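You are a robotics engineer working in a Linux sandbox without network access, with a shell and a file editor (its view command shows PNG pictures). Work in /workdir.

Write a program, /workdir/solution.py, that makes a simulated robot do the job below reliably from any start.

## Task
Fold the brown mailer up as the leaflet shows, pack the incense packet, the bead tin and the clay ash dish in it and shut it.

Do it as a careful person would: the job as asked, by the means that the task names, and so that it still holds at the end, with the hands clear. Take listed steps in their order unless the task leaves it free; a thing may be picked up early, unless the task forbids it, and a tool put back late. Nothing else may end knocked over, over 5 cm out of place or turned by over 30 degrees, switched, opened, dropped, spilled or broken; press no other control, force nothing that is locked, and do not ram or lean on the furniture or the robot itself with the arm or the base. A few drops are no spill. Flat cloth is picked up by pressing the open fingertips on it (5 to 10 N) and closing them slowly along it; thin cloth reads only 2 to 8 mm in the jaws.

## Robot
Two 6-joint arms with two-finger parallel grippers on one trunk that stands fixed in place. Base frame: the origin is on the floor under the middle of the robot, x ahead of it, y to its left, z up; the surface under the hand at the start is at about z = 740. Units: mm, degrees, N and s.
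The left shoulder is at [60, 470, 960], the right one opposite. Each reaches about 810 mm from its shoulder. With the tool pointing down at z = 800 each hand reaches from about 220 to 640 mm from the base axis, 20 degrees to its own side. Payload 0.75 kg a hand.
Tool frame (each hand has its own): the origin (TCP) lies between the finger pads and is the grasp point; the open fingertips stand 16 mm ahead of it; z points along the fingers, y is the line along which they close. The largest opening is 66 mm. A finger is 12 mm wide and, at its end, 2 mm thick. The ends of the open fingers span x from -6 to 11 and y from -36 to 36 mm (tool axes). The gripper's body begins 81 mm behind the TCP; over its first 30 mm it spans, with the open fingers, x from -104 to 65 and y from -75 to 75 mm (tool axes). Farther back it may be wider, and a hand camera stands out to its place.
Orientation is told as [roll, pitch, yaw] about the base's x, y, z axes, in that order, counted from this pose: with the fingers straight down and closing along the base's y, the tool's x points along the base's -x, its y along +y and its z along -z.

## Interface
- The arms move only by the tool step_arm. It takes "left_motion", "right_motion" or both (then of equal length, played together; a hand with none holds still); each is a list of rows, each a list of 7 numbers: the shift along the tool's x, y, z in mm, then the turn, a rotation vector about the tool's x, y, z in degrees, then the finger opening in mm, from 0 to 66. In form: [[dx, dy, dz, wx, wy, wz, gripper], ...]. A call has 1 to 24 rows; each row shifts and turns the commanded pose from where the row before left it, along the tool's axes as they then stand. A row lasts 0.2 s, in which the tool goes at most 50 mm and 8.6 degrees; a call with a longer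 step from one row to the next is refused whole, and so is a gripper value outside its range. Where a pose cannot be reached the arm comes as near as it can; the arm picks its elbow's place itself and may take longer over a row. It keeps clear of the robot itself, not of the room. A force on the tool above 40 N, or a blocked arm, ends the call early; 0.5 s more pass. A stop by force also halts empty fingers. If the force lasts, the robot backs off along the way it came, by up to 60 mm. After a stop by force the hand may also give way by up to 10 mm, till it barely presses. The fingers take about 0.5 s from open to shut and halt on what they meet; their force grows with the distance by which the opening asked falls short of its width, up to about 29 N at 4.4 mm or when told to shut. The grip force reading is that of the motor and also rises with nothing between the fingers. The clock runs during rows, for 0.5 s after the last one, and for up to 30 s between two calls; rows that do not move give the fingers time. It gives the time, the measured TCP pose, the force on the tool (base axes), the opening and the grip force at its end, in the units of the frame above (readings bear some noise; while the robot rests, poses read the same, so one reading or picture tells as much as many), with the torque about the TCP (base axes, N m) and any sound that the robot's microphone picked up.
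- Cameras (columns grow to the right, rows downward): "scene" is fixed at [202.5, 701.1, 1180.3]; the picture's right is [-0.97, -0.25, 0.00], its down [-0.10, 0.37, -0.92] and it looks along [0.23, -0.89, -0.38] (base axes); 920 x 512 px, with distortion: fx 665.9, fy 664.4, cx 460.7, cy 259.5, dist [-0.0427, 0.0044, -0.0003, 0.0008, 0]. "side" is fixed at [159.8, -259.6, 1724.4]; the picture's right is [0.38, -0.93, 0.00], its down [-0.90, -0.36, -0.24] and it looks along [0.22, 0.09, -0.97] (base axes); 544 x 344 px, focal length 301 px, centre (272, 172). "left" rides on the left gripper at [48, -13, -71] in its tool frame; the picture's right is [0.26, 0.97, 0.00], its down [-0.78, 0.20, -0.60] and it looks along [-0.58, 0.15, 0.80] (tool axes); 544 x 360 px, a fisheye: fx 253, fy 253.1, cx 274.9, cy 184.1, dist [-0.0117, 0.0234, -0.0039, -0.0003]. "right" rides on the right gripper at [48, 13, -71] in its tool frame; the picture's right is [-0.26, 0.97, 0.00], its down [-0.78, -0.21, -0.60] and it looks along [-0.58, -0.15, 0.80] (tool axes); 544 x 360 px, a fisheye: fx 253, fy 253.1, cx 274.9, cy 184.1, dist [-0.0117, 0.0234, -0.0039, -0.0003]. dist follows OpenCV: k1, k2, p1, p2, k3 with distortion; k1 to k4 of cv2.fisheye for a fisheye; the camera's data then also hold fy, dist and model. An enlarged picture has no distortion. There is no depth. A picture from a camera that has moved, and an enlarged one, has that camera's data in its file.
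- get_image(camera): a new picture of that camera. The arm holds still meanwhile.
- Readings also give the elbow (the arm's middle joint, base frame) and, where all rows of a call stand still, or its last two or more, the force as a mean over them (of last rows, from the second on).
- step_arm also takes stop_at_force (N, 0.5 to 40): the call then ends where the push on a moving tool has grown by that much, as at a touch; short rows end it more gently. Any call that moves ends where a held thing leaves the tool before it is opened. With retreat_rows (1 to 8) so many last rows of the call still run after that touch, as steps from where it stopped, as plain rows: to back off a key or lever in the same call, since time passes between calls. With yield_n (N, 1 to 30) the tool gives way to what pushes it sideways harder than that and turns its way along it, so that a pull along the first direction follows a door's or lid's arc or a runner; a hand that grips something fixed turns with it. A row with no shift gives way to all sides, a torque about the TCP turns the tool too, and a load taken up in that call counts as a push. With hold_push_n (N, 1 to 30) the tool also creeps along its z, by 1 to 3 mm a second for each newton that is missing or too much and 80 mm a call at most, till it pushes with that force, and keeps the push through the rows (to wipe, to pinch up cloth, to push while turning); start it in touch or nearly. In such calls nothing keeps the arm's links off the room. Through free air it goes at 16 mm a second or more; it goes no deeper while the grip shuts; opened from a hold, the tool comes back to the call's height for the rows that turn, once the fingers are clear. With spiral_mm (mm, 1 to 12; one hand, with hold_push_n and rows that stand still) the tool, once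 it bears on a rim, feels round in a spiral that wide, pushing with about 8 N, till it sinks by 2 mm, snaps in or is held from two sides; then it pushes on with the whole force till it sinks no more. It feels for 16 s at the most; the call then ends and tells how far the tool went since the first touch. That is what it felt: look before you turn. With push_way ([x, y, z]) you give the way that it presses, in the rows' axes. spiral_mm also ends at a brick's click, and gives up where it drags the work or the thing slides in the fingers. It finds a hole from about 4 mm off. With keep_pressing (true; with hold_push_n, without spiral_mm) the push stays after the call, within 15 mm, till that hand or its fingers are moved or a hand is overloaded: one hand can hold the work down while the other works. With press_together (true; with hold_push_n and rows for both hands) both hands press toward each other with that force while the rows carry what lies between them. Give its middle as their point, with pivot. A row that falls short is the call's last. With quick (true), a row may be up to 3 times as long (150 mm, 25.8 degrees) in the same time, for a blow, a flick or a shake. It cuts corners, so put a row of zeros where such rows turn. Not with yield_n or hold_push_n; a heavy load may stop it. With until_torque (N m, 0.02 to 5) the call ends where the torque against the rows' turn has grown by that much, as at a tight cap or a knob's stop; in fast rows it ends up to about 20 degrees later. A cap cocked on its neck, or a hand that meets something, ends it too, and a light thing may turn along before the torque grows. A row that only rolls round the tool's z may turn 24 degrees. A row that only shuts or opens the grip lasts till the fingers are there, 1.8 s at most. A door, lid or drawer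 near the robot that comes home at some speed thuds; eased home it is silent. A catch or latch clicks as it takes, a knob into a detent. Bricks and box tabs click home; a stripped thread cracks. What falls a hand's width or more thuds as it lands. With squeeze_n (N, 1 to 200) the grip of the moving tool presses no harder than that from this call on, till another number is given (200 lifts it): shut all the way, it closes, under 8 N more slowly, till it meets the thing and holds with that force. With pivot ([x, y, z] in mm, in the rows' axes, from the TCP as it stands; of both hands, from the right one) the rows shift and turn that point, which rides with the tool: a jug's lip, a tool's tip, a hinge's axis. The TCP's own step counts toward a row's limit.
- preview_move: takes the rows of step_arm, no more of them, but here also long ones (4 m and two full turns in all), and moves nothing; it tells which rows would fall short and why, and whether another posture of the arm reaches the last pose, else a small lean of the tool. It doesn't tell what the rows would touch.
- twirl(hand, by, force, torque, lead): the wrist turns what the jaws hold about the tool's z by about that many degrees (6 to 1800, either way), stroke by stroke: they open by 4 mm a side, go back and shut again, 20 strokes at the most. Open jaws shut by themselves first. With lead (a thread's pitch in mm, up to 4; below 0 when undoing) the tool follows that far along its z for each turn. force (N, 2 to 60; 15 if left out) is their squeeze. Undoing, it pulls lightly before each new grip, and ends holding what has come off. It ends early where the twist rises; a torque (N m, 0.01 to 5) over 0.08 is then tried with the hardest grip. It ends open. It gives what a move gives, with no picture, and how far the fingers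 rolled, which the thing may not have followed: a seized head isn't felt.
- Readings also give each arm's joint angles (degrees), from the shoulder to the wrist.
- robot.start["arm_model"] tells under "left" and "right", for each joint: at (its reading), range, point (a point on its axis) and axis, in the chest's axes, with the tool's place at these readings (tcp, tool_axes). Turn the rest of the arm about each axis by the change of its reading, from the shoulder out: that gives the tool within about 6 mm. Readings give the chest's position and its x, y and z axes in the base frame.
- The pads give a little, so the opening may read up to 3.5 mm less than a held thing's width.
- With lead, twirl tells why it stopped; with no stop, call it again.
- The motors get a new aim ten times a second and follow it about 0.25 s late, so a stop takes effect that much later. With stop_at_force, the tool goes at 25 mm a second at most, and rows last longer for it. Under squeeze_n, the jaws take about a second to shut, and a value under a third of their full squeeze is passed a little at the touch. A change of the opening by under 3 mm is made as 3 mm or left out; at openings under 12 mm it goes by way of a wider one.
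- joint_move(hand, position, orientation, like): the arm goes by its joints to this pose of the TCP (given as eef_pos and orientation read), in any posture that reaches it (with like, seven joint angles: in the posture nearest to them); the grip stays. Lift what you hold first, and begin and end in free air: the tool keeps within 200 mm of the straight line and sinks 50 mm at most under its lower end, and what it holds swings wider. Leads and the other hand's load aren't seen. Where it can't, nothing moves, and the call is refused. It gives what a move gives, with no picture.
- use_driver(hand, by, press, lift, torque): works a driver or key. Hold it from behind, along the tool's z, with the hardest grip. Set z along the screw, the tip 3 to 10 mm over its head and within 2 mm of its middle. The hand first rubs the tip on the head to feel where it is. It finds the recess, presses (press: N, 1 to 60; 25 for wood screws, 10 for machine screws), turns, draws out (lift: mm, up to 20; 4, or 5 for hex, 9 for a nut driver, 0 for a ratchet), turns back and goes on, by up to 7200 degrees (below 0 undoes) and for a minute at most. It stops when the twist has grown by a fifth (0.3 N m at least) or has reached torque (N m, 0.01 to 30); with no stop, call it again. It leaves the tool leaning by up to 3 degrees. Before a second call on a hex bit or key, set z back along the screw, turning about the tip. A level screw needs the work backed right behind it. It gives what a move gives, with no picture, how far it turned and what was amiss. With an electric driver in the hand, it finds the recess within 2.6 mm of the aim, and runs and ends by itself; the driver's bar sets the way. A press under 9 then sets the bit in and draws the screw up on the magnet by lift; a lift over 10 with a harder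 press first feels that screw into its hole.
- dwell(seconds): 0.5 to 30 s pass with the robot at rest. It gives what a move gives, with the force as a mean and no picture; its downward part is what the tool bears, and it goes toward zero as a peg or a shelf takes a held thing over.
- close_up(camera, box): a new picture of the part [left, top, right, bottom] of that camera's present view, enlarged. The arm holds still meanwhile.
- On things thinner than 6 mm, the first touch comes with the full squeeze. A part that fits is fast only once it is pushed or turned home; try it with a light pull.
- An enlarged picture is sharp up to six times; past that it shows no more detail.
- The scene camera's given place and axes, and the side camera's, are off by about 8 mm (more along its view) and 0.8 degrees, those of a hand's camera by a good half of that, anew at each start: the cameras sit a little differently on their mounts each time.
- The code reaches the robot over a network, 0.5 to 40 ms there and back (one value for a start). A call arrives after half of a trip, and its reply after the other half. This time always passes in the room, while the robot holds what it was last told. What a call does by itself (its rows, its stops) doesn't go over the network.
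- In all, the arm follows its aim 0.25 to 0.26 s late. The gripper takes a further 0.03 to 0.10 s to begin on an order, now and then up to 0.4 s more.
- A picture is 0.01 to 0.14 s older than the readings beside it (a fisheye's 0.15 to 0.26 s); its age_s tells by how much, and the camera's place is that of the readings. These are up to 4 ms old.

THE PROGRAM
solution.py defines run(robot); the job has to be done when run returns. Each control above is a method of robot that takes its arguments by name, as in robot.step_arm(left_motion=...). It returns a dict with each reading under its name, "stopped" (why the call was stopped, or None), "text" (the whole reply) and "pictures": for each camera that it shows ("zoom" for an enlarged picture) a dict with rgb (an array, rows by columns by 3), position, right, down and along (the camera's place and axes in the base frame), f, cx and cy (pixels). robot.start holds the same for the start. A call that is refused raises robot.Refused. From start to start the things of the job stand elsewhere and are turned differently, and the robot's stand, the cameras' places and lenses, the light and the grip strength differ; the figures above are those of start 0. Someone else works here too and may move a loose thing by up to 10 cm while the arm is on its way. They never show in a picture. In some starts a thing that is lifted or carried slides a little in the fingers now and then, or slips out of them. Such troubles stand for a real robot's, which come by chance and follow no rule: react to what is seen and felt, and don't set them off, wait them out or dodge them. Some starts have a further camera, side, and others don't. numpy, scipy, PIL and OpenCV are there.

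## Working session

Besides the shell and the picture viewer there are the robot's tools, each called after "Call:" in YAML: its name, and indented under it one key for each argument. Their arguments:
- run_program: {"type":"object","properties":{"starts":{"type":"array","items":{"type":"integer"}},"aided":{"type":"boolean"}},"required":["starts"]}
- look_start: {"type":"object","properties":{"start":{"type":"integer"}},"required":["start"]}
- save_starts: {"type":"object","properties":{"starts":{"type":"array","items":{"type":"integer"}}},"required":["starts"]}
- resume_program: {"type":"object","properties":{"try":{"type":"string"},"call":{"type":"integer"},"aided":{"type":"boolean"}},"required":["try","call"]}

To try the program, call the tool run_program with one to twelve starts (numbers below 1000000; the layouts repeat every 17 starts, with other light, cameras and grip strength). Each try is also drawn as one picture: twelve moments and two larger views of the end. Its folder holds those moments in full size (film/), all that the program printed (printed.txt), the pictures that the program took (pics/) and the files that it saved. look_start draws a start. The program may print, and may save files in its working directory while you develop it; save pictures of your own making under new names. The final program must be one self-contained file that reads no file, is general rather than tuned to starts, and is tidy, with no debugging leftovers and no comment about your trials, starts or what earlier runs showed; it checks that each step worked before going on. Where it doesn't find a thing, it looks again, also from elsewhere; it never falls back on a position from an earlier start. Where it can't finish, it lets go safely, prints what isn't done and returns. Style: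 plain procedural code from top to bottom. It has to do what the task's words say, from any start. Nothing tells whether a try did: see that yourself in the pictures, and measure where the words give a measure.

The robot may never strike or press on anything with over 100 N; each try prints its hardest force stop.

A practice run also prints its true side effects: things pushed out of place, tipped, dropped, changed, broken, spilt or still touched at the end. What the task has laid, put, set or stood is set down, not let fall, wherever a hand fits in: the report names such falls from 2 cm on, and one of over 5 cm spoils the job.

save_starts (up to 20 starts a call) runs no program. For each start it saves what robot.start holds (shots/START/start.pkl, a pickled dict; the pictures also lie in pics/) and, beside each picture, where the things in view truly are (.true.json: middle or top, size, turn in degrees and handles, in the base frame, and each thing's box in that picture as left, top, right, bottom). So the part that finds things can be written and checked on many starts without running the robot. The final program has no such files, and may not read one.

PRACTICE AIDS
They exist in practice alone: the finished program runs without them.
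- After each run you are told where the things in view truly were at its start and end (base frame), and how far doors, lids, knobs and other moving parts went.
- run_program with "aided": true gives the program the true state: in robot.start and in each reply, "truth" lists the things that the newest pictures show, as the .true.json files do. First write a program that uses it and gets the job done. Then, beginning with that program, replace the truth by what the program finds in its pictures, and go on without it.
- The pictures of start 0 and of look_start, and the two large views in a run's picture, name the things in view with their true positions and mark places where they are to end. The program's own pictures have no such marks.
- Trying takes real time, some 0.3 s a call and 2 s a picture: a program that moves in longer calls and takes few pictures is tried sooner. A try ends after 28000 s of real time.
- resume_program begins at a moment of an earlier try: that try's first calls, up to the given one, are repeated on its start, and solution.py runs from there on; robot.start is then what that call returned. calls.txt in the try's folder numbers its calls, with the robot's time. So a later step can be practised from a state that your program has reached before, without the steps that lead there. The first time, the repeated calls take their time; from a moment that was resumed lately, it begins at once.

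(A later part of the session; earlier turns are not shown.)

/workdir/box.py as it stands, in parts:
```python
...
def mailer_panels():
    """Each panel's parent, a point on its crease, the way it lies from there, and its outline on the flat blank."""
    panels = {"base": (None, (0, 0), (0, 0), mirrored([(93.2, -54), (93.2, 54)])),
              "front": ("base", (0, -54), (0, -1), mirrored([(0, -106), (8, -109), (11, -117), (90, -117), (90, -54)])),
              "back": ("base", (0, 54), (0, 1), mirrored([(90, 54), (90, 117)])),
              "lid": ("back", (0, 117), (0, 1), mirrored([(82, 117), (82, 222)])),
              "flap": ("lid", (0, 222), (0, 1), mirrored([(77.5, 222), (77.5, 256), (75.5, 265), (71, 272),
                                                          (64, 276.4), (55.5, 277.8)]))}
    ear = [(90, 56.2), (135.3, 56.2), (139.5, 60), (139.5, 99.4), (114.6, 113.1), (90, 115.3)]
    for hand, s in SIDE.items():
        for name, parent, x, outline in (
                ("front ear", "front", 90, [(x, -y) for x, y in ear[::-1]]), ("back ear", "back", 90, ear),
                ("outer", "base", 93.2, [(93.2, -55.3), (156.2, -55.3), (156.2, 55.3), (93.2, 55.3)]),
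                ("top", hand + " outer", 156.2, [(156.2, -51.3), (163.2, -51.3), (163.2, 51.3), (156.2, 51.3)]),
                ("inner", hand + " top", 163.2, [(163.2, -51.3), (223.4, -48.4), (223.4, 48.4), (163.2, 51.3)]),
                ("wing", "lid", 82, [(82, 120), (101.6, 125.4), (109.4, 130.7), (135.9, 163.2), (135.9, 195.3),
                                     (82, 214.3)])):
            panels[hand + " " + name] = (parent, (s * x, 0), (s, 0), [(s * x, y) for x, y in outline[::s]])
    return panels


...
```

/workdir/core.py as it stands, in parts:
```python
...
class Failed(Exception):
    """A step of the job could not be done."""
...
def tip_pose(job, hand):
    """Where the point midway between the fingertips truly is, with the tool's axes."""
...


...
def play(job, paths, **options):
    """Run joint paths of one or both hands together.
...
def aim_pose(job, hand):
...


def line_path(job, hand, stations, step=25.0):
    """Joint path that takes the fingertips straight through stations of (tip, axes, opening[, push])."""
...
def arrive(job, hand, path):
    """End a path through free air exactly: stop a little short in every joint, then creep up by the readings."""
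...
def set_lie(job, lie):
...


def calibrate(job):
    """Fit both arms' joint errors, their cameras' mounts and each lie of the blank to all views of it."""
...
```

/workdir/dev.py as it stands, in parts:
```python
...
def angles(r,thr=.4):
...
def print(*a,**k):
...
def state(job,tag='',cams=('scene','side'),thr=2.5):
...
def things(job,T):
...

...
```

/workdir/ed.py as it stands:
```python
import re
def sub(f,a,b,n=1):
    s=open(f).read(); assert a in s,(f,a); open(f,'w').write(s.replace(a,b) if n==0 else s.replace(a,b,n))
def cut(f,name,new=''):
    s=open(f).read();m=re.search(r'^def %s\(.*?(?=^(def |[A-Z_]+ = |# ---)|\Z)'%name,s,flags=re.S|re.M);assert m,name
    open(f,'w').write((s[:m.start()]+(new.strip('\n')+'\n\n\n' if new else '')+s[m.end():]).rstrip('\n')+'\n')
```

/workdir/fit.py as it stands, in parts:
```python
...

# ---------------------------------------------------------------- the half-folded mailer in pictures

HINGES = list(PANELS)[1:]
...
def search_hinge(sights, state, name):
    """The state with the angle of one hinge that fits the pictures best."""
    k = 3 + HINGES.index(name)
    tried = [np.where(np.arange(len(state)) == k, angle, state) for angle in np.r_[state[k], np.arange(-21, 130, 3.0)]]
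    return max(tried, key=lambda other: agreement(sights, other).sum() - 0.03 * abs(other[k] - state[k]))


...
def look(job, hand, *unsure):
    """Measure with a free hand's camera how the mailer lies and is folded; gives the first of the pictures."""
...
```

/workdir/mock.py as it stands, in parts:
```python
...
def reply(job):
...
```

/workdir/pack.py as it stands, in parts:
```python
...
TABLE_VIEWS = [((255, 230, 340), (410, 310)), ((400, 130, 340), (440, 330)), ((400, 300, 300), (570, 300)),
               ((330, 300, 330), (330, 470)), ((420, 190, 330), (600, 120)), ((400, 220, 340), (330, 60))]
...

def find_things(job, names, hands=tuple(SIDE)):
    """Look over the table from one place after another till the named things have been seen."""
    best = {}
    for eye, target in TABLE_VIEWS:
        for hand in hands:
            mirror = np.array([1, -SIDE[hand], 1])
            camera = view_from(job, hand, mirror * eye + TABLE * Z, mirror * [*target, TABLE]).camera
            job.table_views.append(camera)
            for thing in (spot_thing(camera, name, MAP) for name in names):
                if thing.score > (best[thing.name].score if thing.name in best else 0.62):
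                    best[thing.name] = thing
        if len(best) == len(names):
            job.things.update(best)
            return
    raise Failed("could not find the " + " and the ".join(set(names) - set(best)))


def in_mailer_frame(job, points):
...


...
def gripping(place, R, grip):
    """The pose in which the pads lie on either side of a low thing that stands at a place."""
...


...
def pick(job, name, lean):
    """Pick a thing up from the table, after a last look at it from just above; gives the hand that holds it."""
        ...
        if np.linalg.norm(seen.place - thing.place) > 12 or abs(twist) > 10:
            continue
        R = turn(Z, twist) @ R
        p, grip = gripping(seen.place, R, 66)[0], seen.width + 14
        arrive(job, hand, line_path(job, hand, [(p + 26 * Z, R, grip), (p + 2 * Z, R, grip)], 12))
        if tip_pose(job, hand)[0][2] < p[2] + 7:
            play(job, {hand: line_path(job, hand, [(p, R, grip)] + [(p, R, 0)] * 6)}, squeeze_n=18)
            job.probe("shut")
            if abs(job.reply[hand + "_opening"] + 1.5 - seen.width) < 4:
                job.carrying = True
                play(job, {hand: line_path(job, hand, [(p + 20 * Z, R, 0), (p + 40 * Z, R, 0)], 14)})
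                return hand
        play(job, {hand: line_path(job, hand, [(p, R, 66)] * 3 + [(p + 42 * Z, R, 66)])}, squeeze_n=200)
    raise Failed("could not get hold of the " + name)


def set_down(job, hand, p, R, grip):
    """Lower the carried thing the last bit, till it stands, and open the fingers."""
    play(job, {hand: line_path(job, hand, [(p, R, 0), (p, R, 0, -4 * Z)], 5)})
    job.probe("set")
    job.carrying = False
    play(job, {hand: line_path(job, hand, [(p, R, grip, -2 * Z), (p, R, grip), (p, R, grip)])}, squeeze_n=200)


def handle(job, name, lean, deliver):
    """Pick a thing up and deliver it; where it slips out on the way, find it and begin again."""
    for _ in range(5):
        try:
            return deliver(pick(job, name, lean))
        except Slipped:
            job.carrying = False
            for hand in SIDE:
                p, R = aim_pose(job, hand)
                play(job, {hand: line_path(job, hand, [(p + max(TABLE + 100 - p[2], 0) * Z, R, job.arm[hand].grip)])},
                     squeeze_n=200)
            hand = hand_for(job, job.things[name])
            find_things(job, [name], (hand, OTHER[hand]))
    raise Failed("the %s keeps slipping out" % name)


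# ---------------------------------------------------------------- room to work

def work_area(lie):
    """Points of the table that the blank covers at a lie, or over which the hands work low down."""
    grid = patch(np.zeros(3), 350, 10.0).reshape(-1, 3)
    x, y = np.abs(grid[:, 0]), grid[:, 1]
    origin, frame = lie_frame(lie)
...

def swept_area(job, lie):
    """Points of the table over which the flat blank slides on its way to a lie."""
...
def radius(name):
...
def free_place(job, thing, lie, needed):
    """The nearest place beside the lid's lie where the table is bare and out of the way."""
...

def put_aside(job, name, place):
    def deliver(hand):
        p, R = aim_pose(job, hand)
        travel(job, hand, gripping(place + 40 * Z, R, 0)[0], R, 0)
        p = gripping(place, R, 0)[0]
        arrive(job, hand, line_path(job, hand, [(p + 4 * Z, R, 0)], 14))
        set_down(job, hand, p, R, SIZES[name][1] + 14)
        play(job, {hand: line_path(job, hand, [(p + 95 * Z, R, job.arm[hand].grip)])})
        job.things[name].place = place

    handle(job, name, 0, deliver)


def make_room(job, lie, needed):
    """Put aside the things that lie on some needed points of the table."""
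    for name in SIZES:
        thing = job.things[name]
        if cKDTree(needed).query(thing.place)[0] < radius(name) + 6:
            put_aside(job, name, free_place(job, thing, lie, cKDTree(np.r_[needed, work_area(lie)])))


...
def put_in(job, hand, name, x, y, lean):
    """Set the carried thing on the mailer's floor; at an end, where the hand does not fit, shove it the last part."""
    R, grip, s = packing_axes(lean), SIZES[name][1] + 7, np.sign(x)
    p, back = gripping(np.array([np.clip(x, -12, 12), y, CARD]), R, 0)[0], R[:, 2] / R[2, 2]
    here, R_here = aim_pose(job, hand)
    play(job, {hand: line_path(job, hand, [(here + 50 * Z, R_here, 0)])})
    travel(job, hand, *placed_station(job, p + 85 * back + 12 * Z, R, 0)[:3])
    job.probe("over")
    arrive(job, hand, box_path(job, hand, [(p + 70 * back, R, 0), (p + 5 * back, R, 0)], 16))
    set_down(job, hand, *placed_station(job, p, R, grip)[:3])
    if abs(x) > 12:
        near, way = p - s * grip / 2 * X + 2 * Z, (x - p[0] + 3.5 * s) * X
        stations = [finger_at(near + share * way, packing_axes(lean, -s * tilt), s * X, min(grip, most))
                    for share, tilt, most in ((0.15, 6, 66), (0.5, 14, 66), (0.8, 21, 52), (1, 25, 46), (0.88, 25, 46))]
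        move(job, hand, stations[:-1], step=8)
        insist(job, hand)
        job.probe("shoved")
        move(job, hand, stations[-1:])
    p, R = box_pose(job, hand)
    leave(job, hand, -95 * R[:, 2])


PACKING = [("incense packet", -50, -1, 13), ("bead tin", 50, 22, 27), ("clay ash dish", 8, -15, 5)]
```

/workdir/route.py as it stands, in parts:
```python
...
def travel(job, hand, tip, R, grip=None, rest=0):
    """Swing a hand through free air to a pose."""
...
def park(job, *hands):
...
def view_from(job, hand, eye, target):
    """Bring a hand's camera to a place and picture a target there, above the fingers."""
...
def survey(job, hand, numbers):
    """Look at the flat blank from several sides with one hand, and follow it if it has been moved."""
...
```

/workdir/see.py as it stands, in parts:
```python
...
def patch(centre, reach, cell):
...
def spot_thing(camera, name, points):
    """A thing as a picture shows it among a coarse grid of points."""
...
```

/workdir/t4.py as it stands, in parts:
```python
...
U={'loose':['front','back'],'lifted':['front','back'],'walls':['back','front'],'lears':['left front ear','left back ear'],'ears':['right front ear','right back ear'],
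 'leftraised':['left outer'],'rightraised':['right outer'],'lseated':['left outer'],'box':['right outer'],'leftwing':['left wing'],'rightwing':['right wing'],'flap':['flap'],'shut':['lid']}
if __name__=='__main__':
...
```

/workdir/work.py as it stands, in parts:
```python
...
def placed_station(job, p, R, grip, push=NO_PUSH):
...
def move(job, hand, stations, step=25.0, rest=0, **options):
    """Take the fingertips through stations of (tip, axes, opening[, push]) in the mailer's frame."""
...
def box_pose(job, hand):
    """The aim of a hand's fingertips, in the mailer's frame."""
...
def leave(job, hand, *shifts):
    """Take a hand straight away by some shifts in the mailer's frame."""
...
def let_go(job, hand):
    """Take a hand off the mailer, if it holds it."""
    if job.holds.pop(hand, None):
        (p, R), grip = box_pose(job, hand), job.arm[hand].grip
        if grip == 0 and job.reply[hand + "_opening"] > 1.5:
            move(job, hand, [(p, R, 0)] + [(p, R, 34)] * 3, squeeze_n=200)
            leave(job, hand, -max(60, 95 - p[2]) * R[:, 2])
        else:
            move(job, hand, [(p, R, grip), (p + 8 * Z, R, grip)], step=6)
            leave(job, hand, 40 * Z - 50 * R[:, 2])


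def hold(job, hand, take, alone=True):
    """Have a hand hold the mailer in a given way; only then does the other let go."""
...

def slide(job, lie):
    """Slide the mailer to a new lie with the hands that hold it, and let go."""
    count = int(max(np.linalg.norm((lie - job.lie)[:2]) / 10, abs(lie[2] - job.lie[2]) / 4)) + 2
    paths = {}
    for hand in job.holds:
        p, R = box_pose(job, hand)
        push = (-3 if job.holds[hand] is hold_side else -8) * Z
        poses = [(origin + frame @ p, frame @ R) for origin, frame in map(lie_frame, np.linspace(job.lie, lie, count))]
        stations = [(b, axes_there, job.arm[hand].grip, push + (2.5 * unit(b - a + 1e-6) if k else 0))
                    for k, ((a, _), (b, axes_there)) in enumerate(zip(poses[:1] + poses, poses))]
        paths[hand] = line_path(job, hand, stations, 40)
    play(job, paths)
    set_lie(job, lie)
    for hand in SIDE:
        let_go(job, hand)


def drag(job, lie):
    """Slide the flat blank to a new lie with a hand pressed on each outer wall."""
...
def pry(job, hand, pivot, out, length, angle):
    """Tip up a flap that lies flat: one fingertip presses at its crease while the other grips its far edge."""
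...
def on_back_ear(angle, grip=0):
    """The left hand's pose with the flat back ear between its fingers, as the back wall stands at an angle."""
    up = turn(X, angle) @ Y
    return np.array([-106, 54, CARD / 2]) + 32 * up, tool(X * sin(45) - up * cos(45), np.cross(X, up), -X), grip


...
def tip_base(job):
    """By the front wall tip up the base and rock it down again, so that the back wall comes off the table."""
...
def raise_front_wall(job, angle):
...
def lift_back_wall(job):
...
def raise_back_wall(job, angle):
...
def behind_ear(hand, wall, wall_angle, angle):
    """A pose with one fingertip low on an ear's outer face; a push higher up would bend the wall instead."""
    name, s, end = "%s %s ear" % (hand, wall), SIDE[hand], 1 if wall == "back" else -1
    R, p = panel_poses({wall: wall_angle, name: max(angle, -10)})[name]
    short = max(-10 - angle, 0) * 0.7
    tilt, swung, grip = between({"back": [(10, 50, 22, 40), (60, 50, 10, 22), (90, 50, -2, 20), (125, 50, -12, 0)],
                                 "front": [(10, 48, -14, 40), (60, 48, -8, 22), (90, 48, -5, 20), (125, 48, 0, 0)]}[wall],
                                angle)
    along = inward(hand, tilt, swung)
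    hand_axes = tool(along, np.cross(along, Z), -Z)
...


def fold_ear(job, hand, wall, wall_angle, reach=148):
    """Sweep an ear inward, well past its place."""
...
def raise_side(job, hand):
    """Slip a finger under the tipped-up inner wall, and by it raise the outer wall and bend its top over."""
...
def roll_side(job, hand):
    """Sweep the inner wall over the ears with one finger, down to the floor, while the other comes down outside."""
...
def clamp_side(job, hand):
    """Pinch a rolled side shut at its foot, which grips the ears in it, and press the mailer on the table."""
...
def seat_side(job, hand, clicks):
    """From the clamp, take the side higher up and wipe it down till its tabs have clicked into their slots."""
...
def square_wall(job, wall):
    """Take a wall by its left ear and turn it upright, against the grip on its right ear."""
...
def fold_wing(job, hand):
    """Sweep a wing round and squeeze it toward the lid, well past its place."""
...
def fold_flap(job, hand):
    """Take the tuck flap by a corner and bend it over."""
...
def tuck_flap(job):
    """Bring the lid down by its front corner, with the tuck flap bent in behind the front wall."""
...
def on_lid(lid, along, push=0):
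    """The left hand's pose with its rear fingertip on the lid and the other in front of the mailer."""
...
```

View /workdir/a.png

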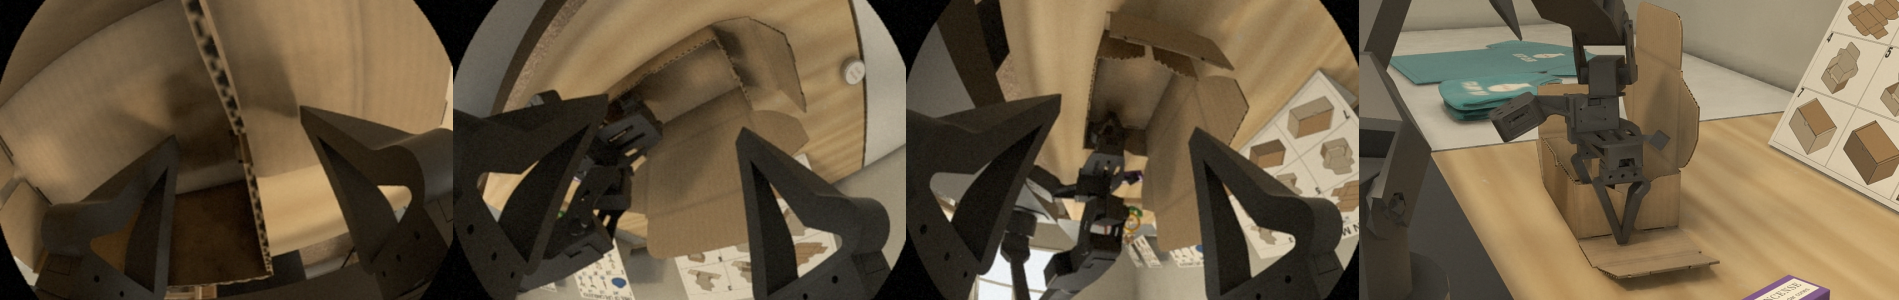

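```bash
cd /workdir; python3 - <<'EOF'
from ed import *
sub('work.py','''    if job.holds.pop(hand, None):
        (p, R), grip = box_pose(job, hand), job.arm[hand].grip
        if grip == 0 and job.reply[hand + "_opening"] > 1.5:
            move(job, hand, [(p, R, 0)] + [(p, R, 34)] * 3, squeeze_n=200)
            leave(job, hand, -max(60, 95 - p[2]) * R[:, 2])
        else:
            move(job, hand, [(p, R, grip), (p + 8 * Z, R, grip)], step=6)
            leave(job, hand, 40 * Z - 50 * R[:, 2])
''','''    take, (p, R), grip = job.holds.pop(hand, None), box_pose(job, hand), job.arm[hand].grip
    if take in (hold_side, hold_lid):
        move(job, hand, [(p, R, 0)] + [(p, R, 30)] * 3 + [(p - max(60, 95 - p[2]) * R[:, 2], R, 30)], squeeze_n=200)
    elif take:
        move(job, hand, [(p, R, grip), (p + 8 * Z, R, grip)], step=6)
        leave(job, hand, 40 * Z - 50 * R[:, 2])
''')
sub('work.py','''def slide(job, lie):''','''def back_off(job):
    """After trouble, open the fingers a little and take both hands away the way they point."""
    for hand in sorted(SIDE, key=lambda hand: hand in job.holds):
        for depth in (70, 40, 20):
            try:
                p, R = box_pose(job, hand)
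                if hand in job.holds:
                    let_go(job, hand)
                elif p[2] < 200:
                    grip = min(66, max(24, job.reply[hand + "_opening"] + 8))
                    move(job, hand, [(p, R, grip)] * 3 + [(p - depth * R[:, 2] + depth / 4 * Z, R, grip)], squeeze_n=200)
                break
            except Failed:
                continue
    park(job, *SIDE)


def slide(job, lie):''')
sub('fit.py','''    k = 3 + HINGES.index(name)
    tried = [np.where(np.arange(len(state)) == k, angle, state) for angle in np.r_[state[k], np.arange(-21, 130, 3.0)]]''','''    k, most = 3 + HINGES.index(name), 40 if name.endswith(("inner", "top")) else 125
    tried = [np.where(np.arange(len(state)) == k, angle, state) for angle in np.r_[state[k], np.arange(-21, most, 3.0)]]''')
# packing
cut('pack.py','set_down','''
def set_down(job, hand, p, R, grip):
    """Lower the carried thing the last bit, till it stands, and open the fingers; gives how high it came to stand."""
    play(job, {hand: line_path(job, hand, [(p, R, 0), (p, R, 0, -4 * Z)], 5)})
    height = tip_pose(job, hand)[0][2] - p[2]
    job.probe(("set", height, job.reply[hand + "_opening"]))
    if height > THING_HEIGHT + 6:
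        raise Failed("what the %s hand carries does not come down" % hand)
    job.carrying = False
    play(job, {hand: line_path(job, hand, [(p, R, grip, -2 * Z), (p, R, grip), (p, R, grip)])}, squeeze_n=200)
    return height


def put_down(job, hand, name, place, R):
    """Carry a thing to a place on the table and set it down there."""
    p = gripping(place, R, 0)[0]
    travel(job, hand, p + 40 * Z, R, 0)
    arrive(job, hand, line_path(job, hand, [(p + 4 * Z, R, 0)], 14))
    set_down(job, hand, p, R, SIZES[name][1] + 14)
    play(job, {hand: line_path(job, hand, [(p + 95 * Z, R, job.arm[hand].grip)])})
    job.things[name].place = place
''')
cut('pack.py','handle','''
def handle(job, name, lean, deliver):
    """Pick a thing up and deliver it; where that fails, put it back. Gives whether all went well."""
    hand = pick(job, name, lean)
    R = aim_pose(job, hand)[1]
    try:
        try:
            deliver(hand)
            return True
        except Failed as trouble:
            if isinstance(trouble, Slipped) or not job.carrying:
                raise
            print("Putting the %s back: %s" % (name, trouble))
            p, R_now = aim_pose(job, hand)
            play(job, {hand: line_path(job, hand, [(p - max(TABLE + 100 - p[2], 0) * R_now[:, 2], R_now, 0)])})
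            put_down(job, hand, name, job.things[name].place, R)
    except Slipped:
        print("The %s has slipped out of the fingers." % name)
        job.carrying = False
        back_off(job)
    return False
''')
sub('pack.py','''            if abs(job.reply[hand + "_opening"] + 1.5 - seen.width) < 4:
                job.carrying = True
                play(job, {hand: line_path(job, hand, [(p + 20 * Z, R, 0), (p + 40 * Z, R, 0)], 14)})
                return hand''','''            if abs(job.reply[hand + "_opening"] + 1.5 - seen.width) < 4:
                job.carrying = True
                return hand''')
sub('pack.py','''    hand = pick(job, name, lean)
    R = aim_pose(job, hand)[1]
    try:
        try:
            deliver(hand)''','''    hand = pick(job, name, lean)
    p, R = aim_pose(job, hand)
    try:
        try:
            play(job, {hand: line_path(job, hand, [(p + 40 * Z, R, 0)], 14)})
            deliver(hand)''')
cut('pack.py','put_aside')
cut('pack.py','make_room','''
def make_room(job, needed):
    """Put aside the things that lie on some needed points of the table."""
    for name in SIZES:
        for _ in range(5):
            if cKDTree(needed).query(job.things[name].place)[0] > radius(name) + 6:
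                break
            place = free_place(job, job.things[name], WORK_LIE, cKDTree(np.r_[needed, work_area(WORK_LIE)]))
            if not handle(job, name, 0, lambda hand: put_down(job, hand, name, place, aim_pose(job, hand)[1])):
                find_things(job, [name])
        else:
            raise Failed("could not put the %s aside" % name)
''')
sub('pack.py','''# ---------------------------------------------------------------- room to work
''','''# ---------------------------------------------------------------- room to work

WORK_LIE = np.array([368.0, 36, -90])

''')
sub('pack.py','''    set_down(job, hand, *placed_station(job, p, R, grip)[:3])
    if abs(x) > 12:''','''    if set_down(job, hand, *placed_station(job, p, R, grip)[:3]) < 9 and abs(x) > 12:''')
EOF
cat > steps.py <<'EOF'
from pack import *

# ---------------------------------------------------------------- the job, step by step

def persist(job, what, hinges, step, *args):
    """Repeat a step till it reports success; after trouble, back off and look afresh at the hinges it works on."""
    for _ in range(3):
        try:
            if step(job, *args):
                return
            print("Not yet done: " + what)
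        except Failed as trouble:
            print("Not yet done: %s (%s)" % (what, trouble))
            back_off(job)
            look(job, "right" if "right" in args else "left", *hinges)
    raise Failed("could not " + what)


def folded(job, hand, least, **expected):
    """Look whether some hinges, which should now stand at given angles, stand at some least angle."""
    expected = {name.replace("_", " "): angle for name, angle in expected.items()}
    job.angles.update(expected)
    look(job, hand, *expected)
    return all(job.angles[name] >= least for name in expected)


def in_place(job, *slack):
    return np.all(np.abs(job.lie - WORK_LIE) <= slack)


def get_bearings(job):
    """Find the flat blank, and on it calibrate both arms."""
    pictures = list(job.robot.start["pictures"].values())
    for eye, target in TABLE_VIEWS[1:4]:
        set_lie(job, max(map(search_blank, pictures))[1])
        job.lies.append(job.lie)
        park(job, *SIDE)
        if all(survey(job, hand, range(8)) >= 3 for hand in SIDE):
            calibrate(job)
            return
        pictures = [table_view(job, hand, eye, target) for hand in SIDE]
    raise Failed("could not find the mailer")


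def lay_out(job):
    """Clear a place in front of the robot and slide the flat blank there, square to the arms."""
    find_things(job, list(SIZES))
    for attempt in range(5):
        if in_place(job, 5, 7, 2.5):
            make_room(job, work_area(job.lie))
            return
        make_room(job, swept_area(job, WORK_LIE))
        drag(job, WORK_LIE + 0.07 * (WORK_LIE - job.lie))
        job.lies.append(job.lie)
        for hand in SIDE:
            survey(job, hand, range(attempt % 2, 8, 2))
        calibrate(job)
        job.probe(("dragged", job.lie))
    raise Failed("could not slide the mailer into reach")


def keep_in_place(job):
    """Slide the mailer back by its outer walls, if it has crept away."""
    for _ in range(2):
        if not in_place(job, 8, 14, 5):
            for hand in SIDE:
                hold(job, hand, hold_outer_wall, alone=False)
            slide(job, WORK_LIE)
            look(job, "left")


def recentre(job):
    """Slide the open box back by its sides, if it has crept away."""
    if not in_place(job, 10, 10, 5):
        for hand in SIDE:
            hold(job, hand, hold_side, alone=False)
        slide(job, WORK_LIE)
        look(job, "left")


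def loosen_inner_wall(job, hand):
    hold(job, OTHER[hand], hold_outer_wall if hand == "right" else hold_back_wall)
    if pry(job, hand, (165 * SIDE[hand], 0), SIDE[hand] * X, 58.4, 38):
        job.angles[hand + " inner"] = 14
        return True
    return folded(job, hand, 9, **{hand + " inner": 0})


def loosen_front_wall(job):
    hold(job, "right", hold_back_wall)
    if pry(job, "left", (-40, -58.5), -Y, 58.5, 50):
        job.angles["front"] = 18
        return True
    return folded(job, "left", 12, front=0)


def loosen_back_wall(job):
    if job.angles.get("back", 0) < 15:
        hold(job, "right", hold_back_wall)
        tip_base(job)
    return folded(job, "left", 15, front=22, back=35)


def stand_front_wall(job):
    keep_in_place(job)
    hold(job, "right", hold_outer_wall)
    raise_front_wall(job, np.clip(job.angles["front"] - 2, 15, 60))
    return folded(job, "left", 76, front=87)


def half_raise_back_wall(job):
    keep_in_place(job)
    hold(job, "right", hold_outer_wall)
    lift_back_wall(job)
    return folded(job, "left", 45, back=52)


def stand_back_wall(job):
    keep_in_place(job)
    hold(job, "right", hold_outer_wall)
    raise_back_wall(job, min(job.angles["back"] + 6, 70))
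    return folded(job, "left", 76, back=87)


def turn_in_ears(job, hand):
    keep_in_place(job)
    if job.holds.get(OTHER[hand]) is not hold_outer_wall:
        hold(job, OTHER[hand], hold_outer_wall)
        look(job, hand)
    ears = {"%s %s ear" % (hand, wall): wall for wall in ("front", "back")}
    for name, wall in ears.items():
        if job.angles[name] < 72:
            fold_ear(job, hand, wall, 86)
            job.angles[name] = 87
    return folded(job, hand, 72, **{name: job.angles[name] for name in ears})


def stand_outer_wall(job, hand):
    """Raise an outer wall; before the first, turn the front and back walls upright so that its ears fit in."""
    if hand == "left":
        if job.angles["left outer"] < 15:
            keep_in_place(job)
        hold(job, "right", hold_floor)
        look(job, hand)
        if job.angles["left outer"] < 15:
            for wall in ("front", "back"):
                square_wall(job, wall)
            leave(job, hand, -120 * X)
            look(job, hand, "front", "back")
    else:
        hold(job, "left", hold_side)
        look(job, hand)
    raise_side(job, hand)
    job.angles.update({hand + " top": 12, hand + " inner": 21})
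    return folded(job, hand, 30, **{hand + " outer": 48})


def lock_side(job, hand):
    """Raise a side, roll its inner wall over the ears and click it home; the hand goes on holding it."""
    if not stand_outer_wall(job, hand):
        return False
    clicks = job.clicks
    roll_side(job, hand)
    clamp_side(job, hand)
    job.holds[hand] = hold_side
    seat_side(job, hand, clicks)
    done = {"outer": 90, "top": 83, "inner": 97, "front ear": 90, "back ear": 90}
    job.angles.update({hand + " " + part: angle for part, angle in done.items()})
    job.firm.update(hand + " " + part for part in done)
    return True


def packed(job, hand, name):
    """Look whether a thing lies in the box; gives its place there, or None."""
    thing = spot_thing(look(job, hand), name, patch(job.origin + CARD * Z, 110, CELL))
    place = in_mailer_frame(job, thing.place)
    job.probe(("packed", name, place, thing.score))
    return place if thing.score > 0.45 and np.all(np.abs(place[:2]) < (72, 42)) else None


def pack_things(job):
    """Set the three things on the box's floor, side by side and clear of where the wings and the flap will come."""
    mirror = 1
    for name, x, y, lean in PACKING:
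        for _ in range(5):
            recentre(job)
            park(job, *SIDE)
            done = handle(job, name, lean, lambda hand: put_in(job, hand, name, mirror * x, y, lean))
            park(job, *SIDE)
            place = packed(job, "left", name)
            if place is not None:
                break
            print("The %s is not in the mailer yet." % name)
            park(job, *SIDE)
            find_things(job, [name])
        else:
            raise Failed("could not pack the " + name)
        if name == PACKING[0][0] and place[0] * x < 0:
            mirror = -1


def turn_in_wing(job, hand):
    park(job, *SIDE)
    hold(job, OTHER[hand], hold_lid)
    look(job, hand)
    fold_wing(job, hand)
    done = folded(job, hand, 86, **{hand + " wing": 95})
    let_go(job, OTHER[hand])
    return done


def turn_in_flap(job):
    park(job, *SIDE)
    look(job, "right")
    hold(job, "right", hold_side_top)
    look(job, "left")
    fold_flap(job, "left")
    return folded(job, "left", 42, flap=54)


def shut_lid(job):
    if job.holds.get("right") is not hold_side_top:
        hold(job, "right", hold_side_top)
        look(job, "left", "lid")
    tuck_flap(job)
    close_lid(job)
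    job.holds["left"] = hold_down
    for hand in ("right", "left"):
        let_go(job, hand)
    job.angles["flap"] = 88
    park(job, *SIDE)
    return folded(job, "left", 85, lid=91)


def raise_walls(job):
    for hand in ("right", "left"):
        persist(job, "pry up the %s inner wall" % hand, [hand + " inner"], loosen_inner_wall, hand)
    persist(job, "pry up the front wall", ["front"], loosen_front_wall)
    persist(job, "bring the back wall off the table", ["front", "back"], loosen_back_wall)
    persist(job, "raise the front wall", ["front"], stand_front_wall)
    persist(job, "lift the back wall", ["back"], half_raise_back_wall)
    persist(job, "raise the back wall", ["back"], stand_back_wall)


def fold_ears(job):
    for hand in SIDE:
        persist(job, "fold the %s ears in" % hand, [hand + " front ear", hand + " back ear"], turn_in_ears, hand)


def roll_sides(job):
    for hand in SIDE:
        persist(job, "roll and lock the %s side" % hand, [hand + " outer"], lock_side, hand)
    slide(job, WORK_LIE - [0, 6, 0])
    park(job, *SIDE)
    look(job, "right")


def fold_wings(job):
    recentre(job)
    for hand in SIDE:
        persist(job, "fold the %s wing" % hand, [hand + " wing"], turn_in_wing, hand)


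def shut(job):
    persist(job, "fold the tuck flap", ["flap"], turn_in_flap)
    persist(job, "shut the lid", ["lid", "flap"], shut_lid)
    park(job, *SIDE)
EOF
python3 - <<'EOF'
from ed import *
cut('pack.py','find_things','''
def table_view(job, hand, eye, target):
    """A picture of a part of the table on a hand's own side."""
    mirror = np.array([1, -SIDE[hand], 1])
    return view_from(job, hand, mirror * eye + TABLE * Z, mirror * [*target, TABLE]).camera


def find_things(job, names, hands=tuple(SIDE)):
    """Look over the table from one place after another till the named things have been seen."""
    best = {}
    for eye, target in TABLE_VIEWS:
        for hand in hands:
            job.table_views.append(table_view(job, hand, eye, target))
            for thing in (spot_thing(job.table_views[-1], name, MAP) for name in names):
                if thing.score > (best[thing.name].score if thing.name in best else 0.62):
                    best[thing.name] = thing
        if len(best) == len(names):
            job.things.update(best)
            job.probe(("things", best))
            return
    raise Failed("could not find the " + " and the ".join(set(names) - set(best)))
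''')
s=open('work.py').read()+'''

def close_lid(job):
    """Press the lid home, and keep it down till its crease has taken the bend."""
    for station in ((71, 184, 1), (78, 188, 2), (84, 192, 3), (90, 195, 4), (90, 195, 10)):
        move(job, "left", [on_lid(*station)], step=7, rest=1)
    job.robot.dwell(seconds=10)
'''
open('work.py','w').write(s)
EOF
grep -n "probe" work.py pack.py | wc -l
```

```text
26
```

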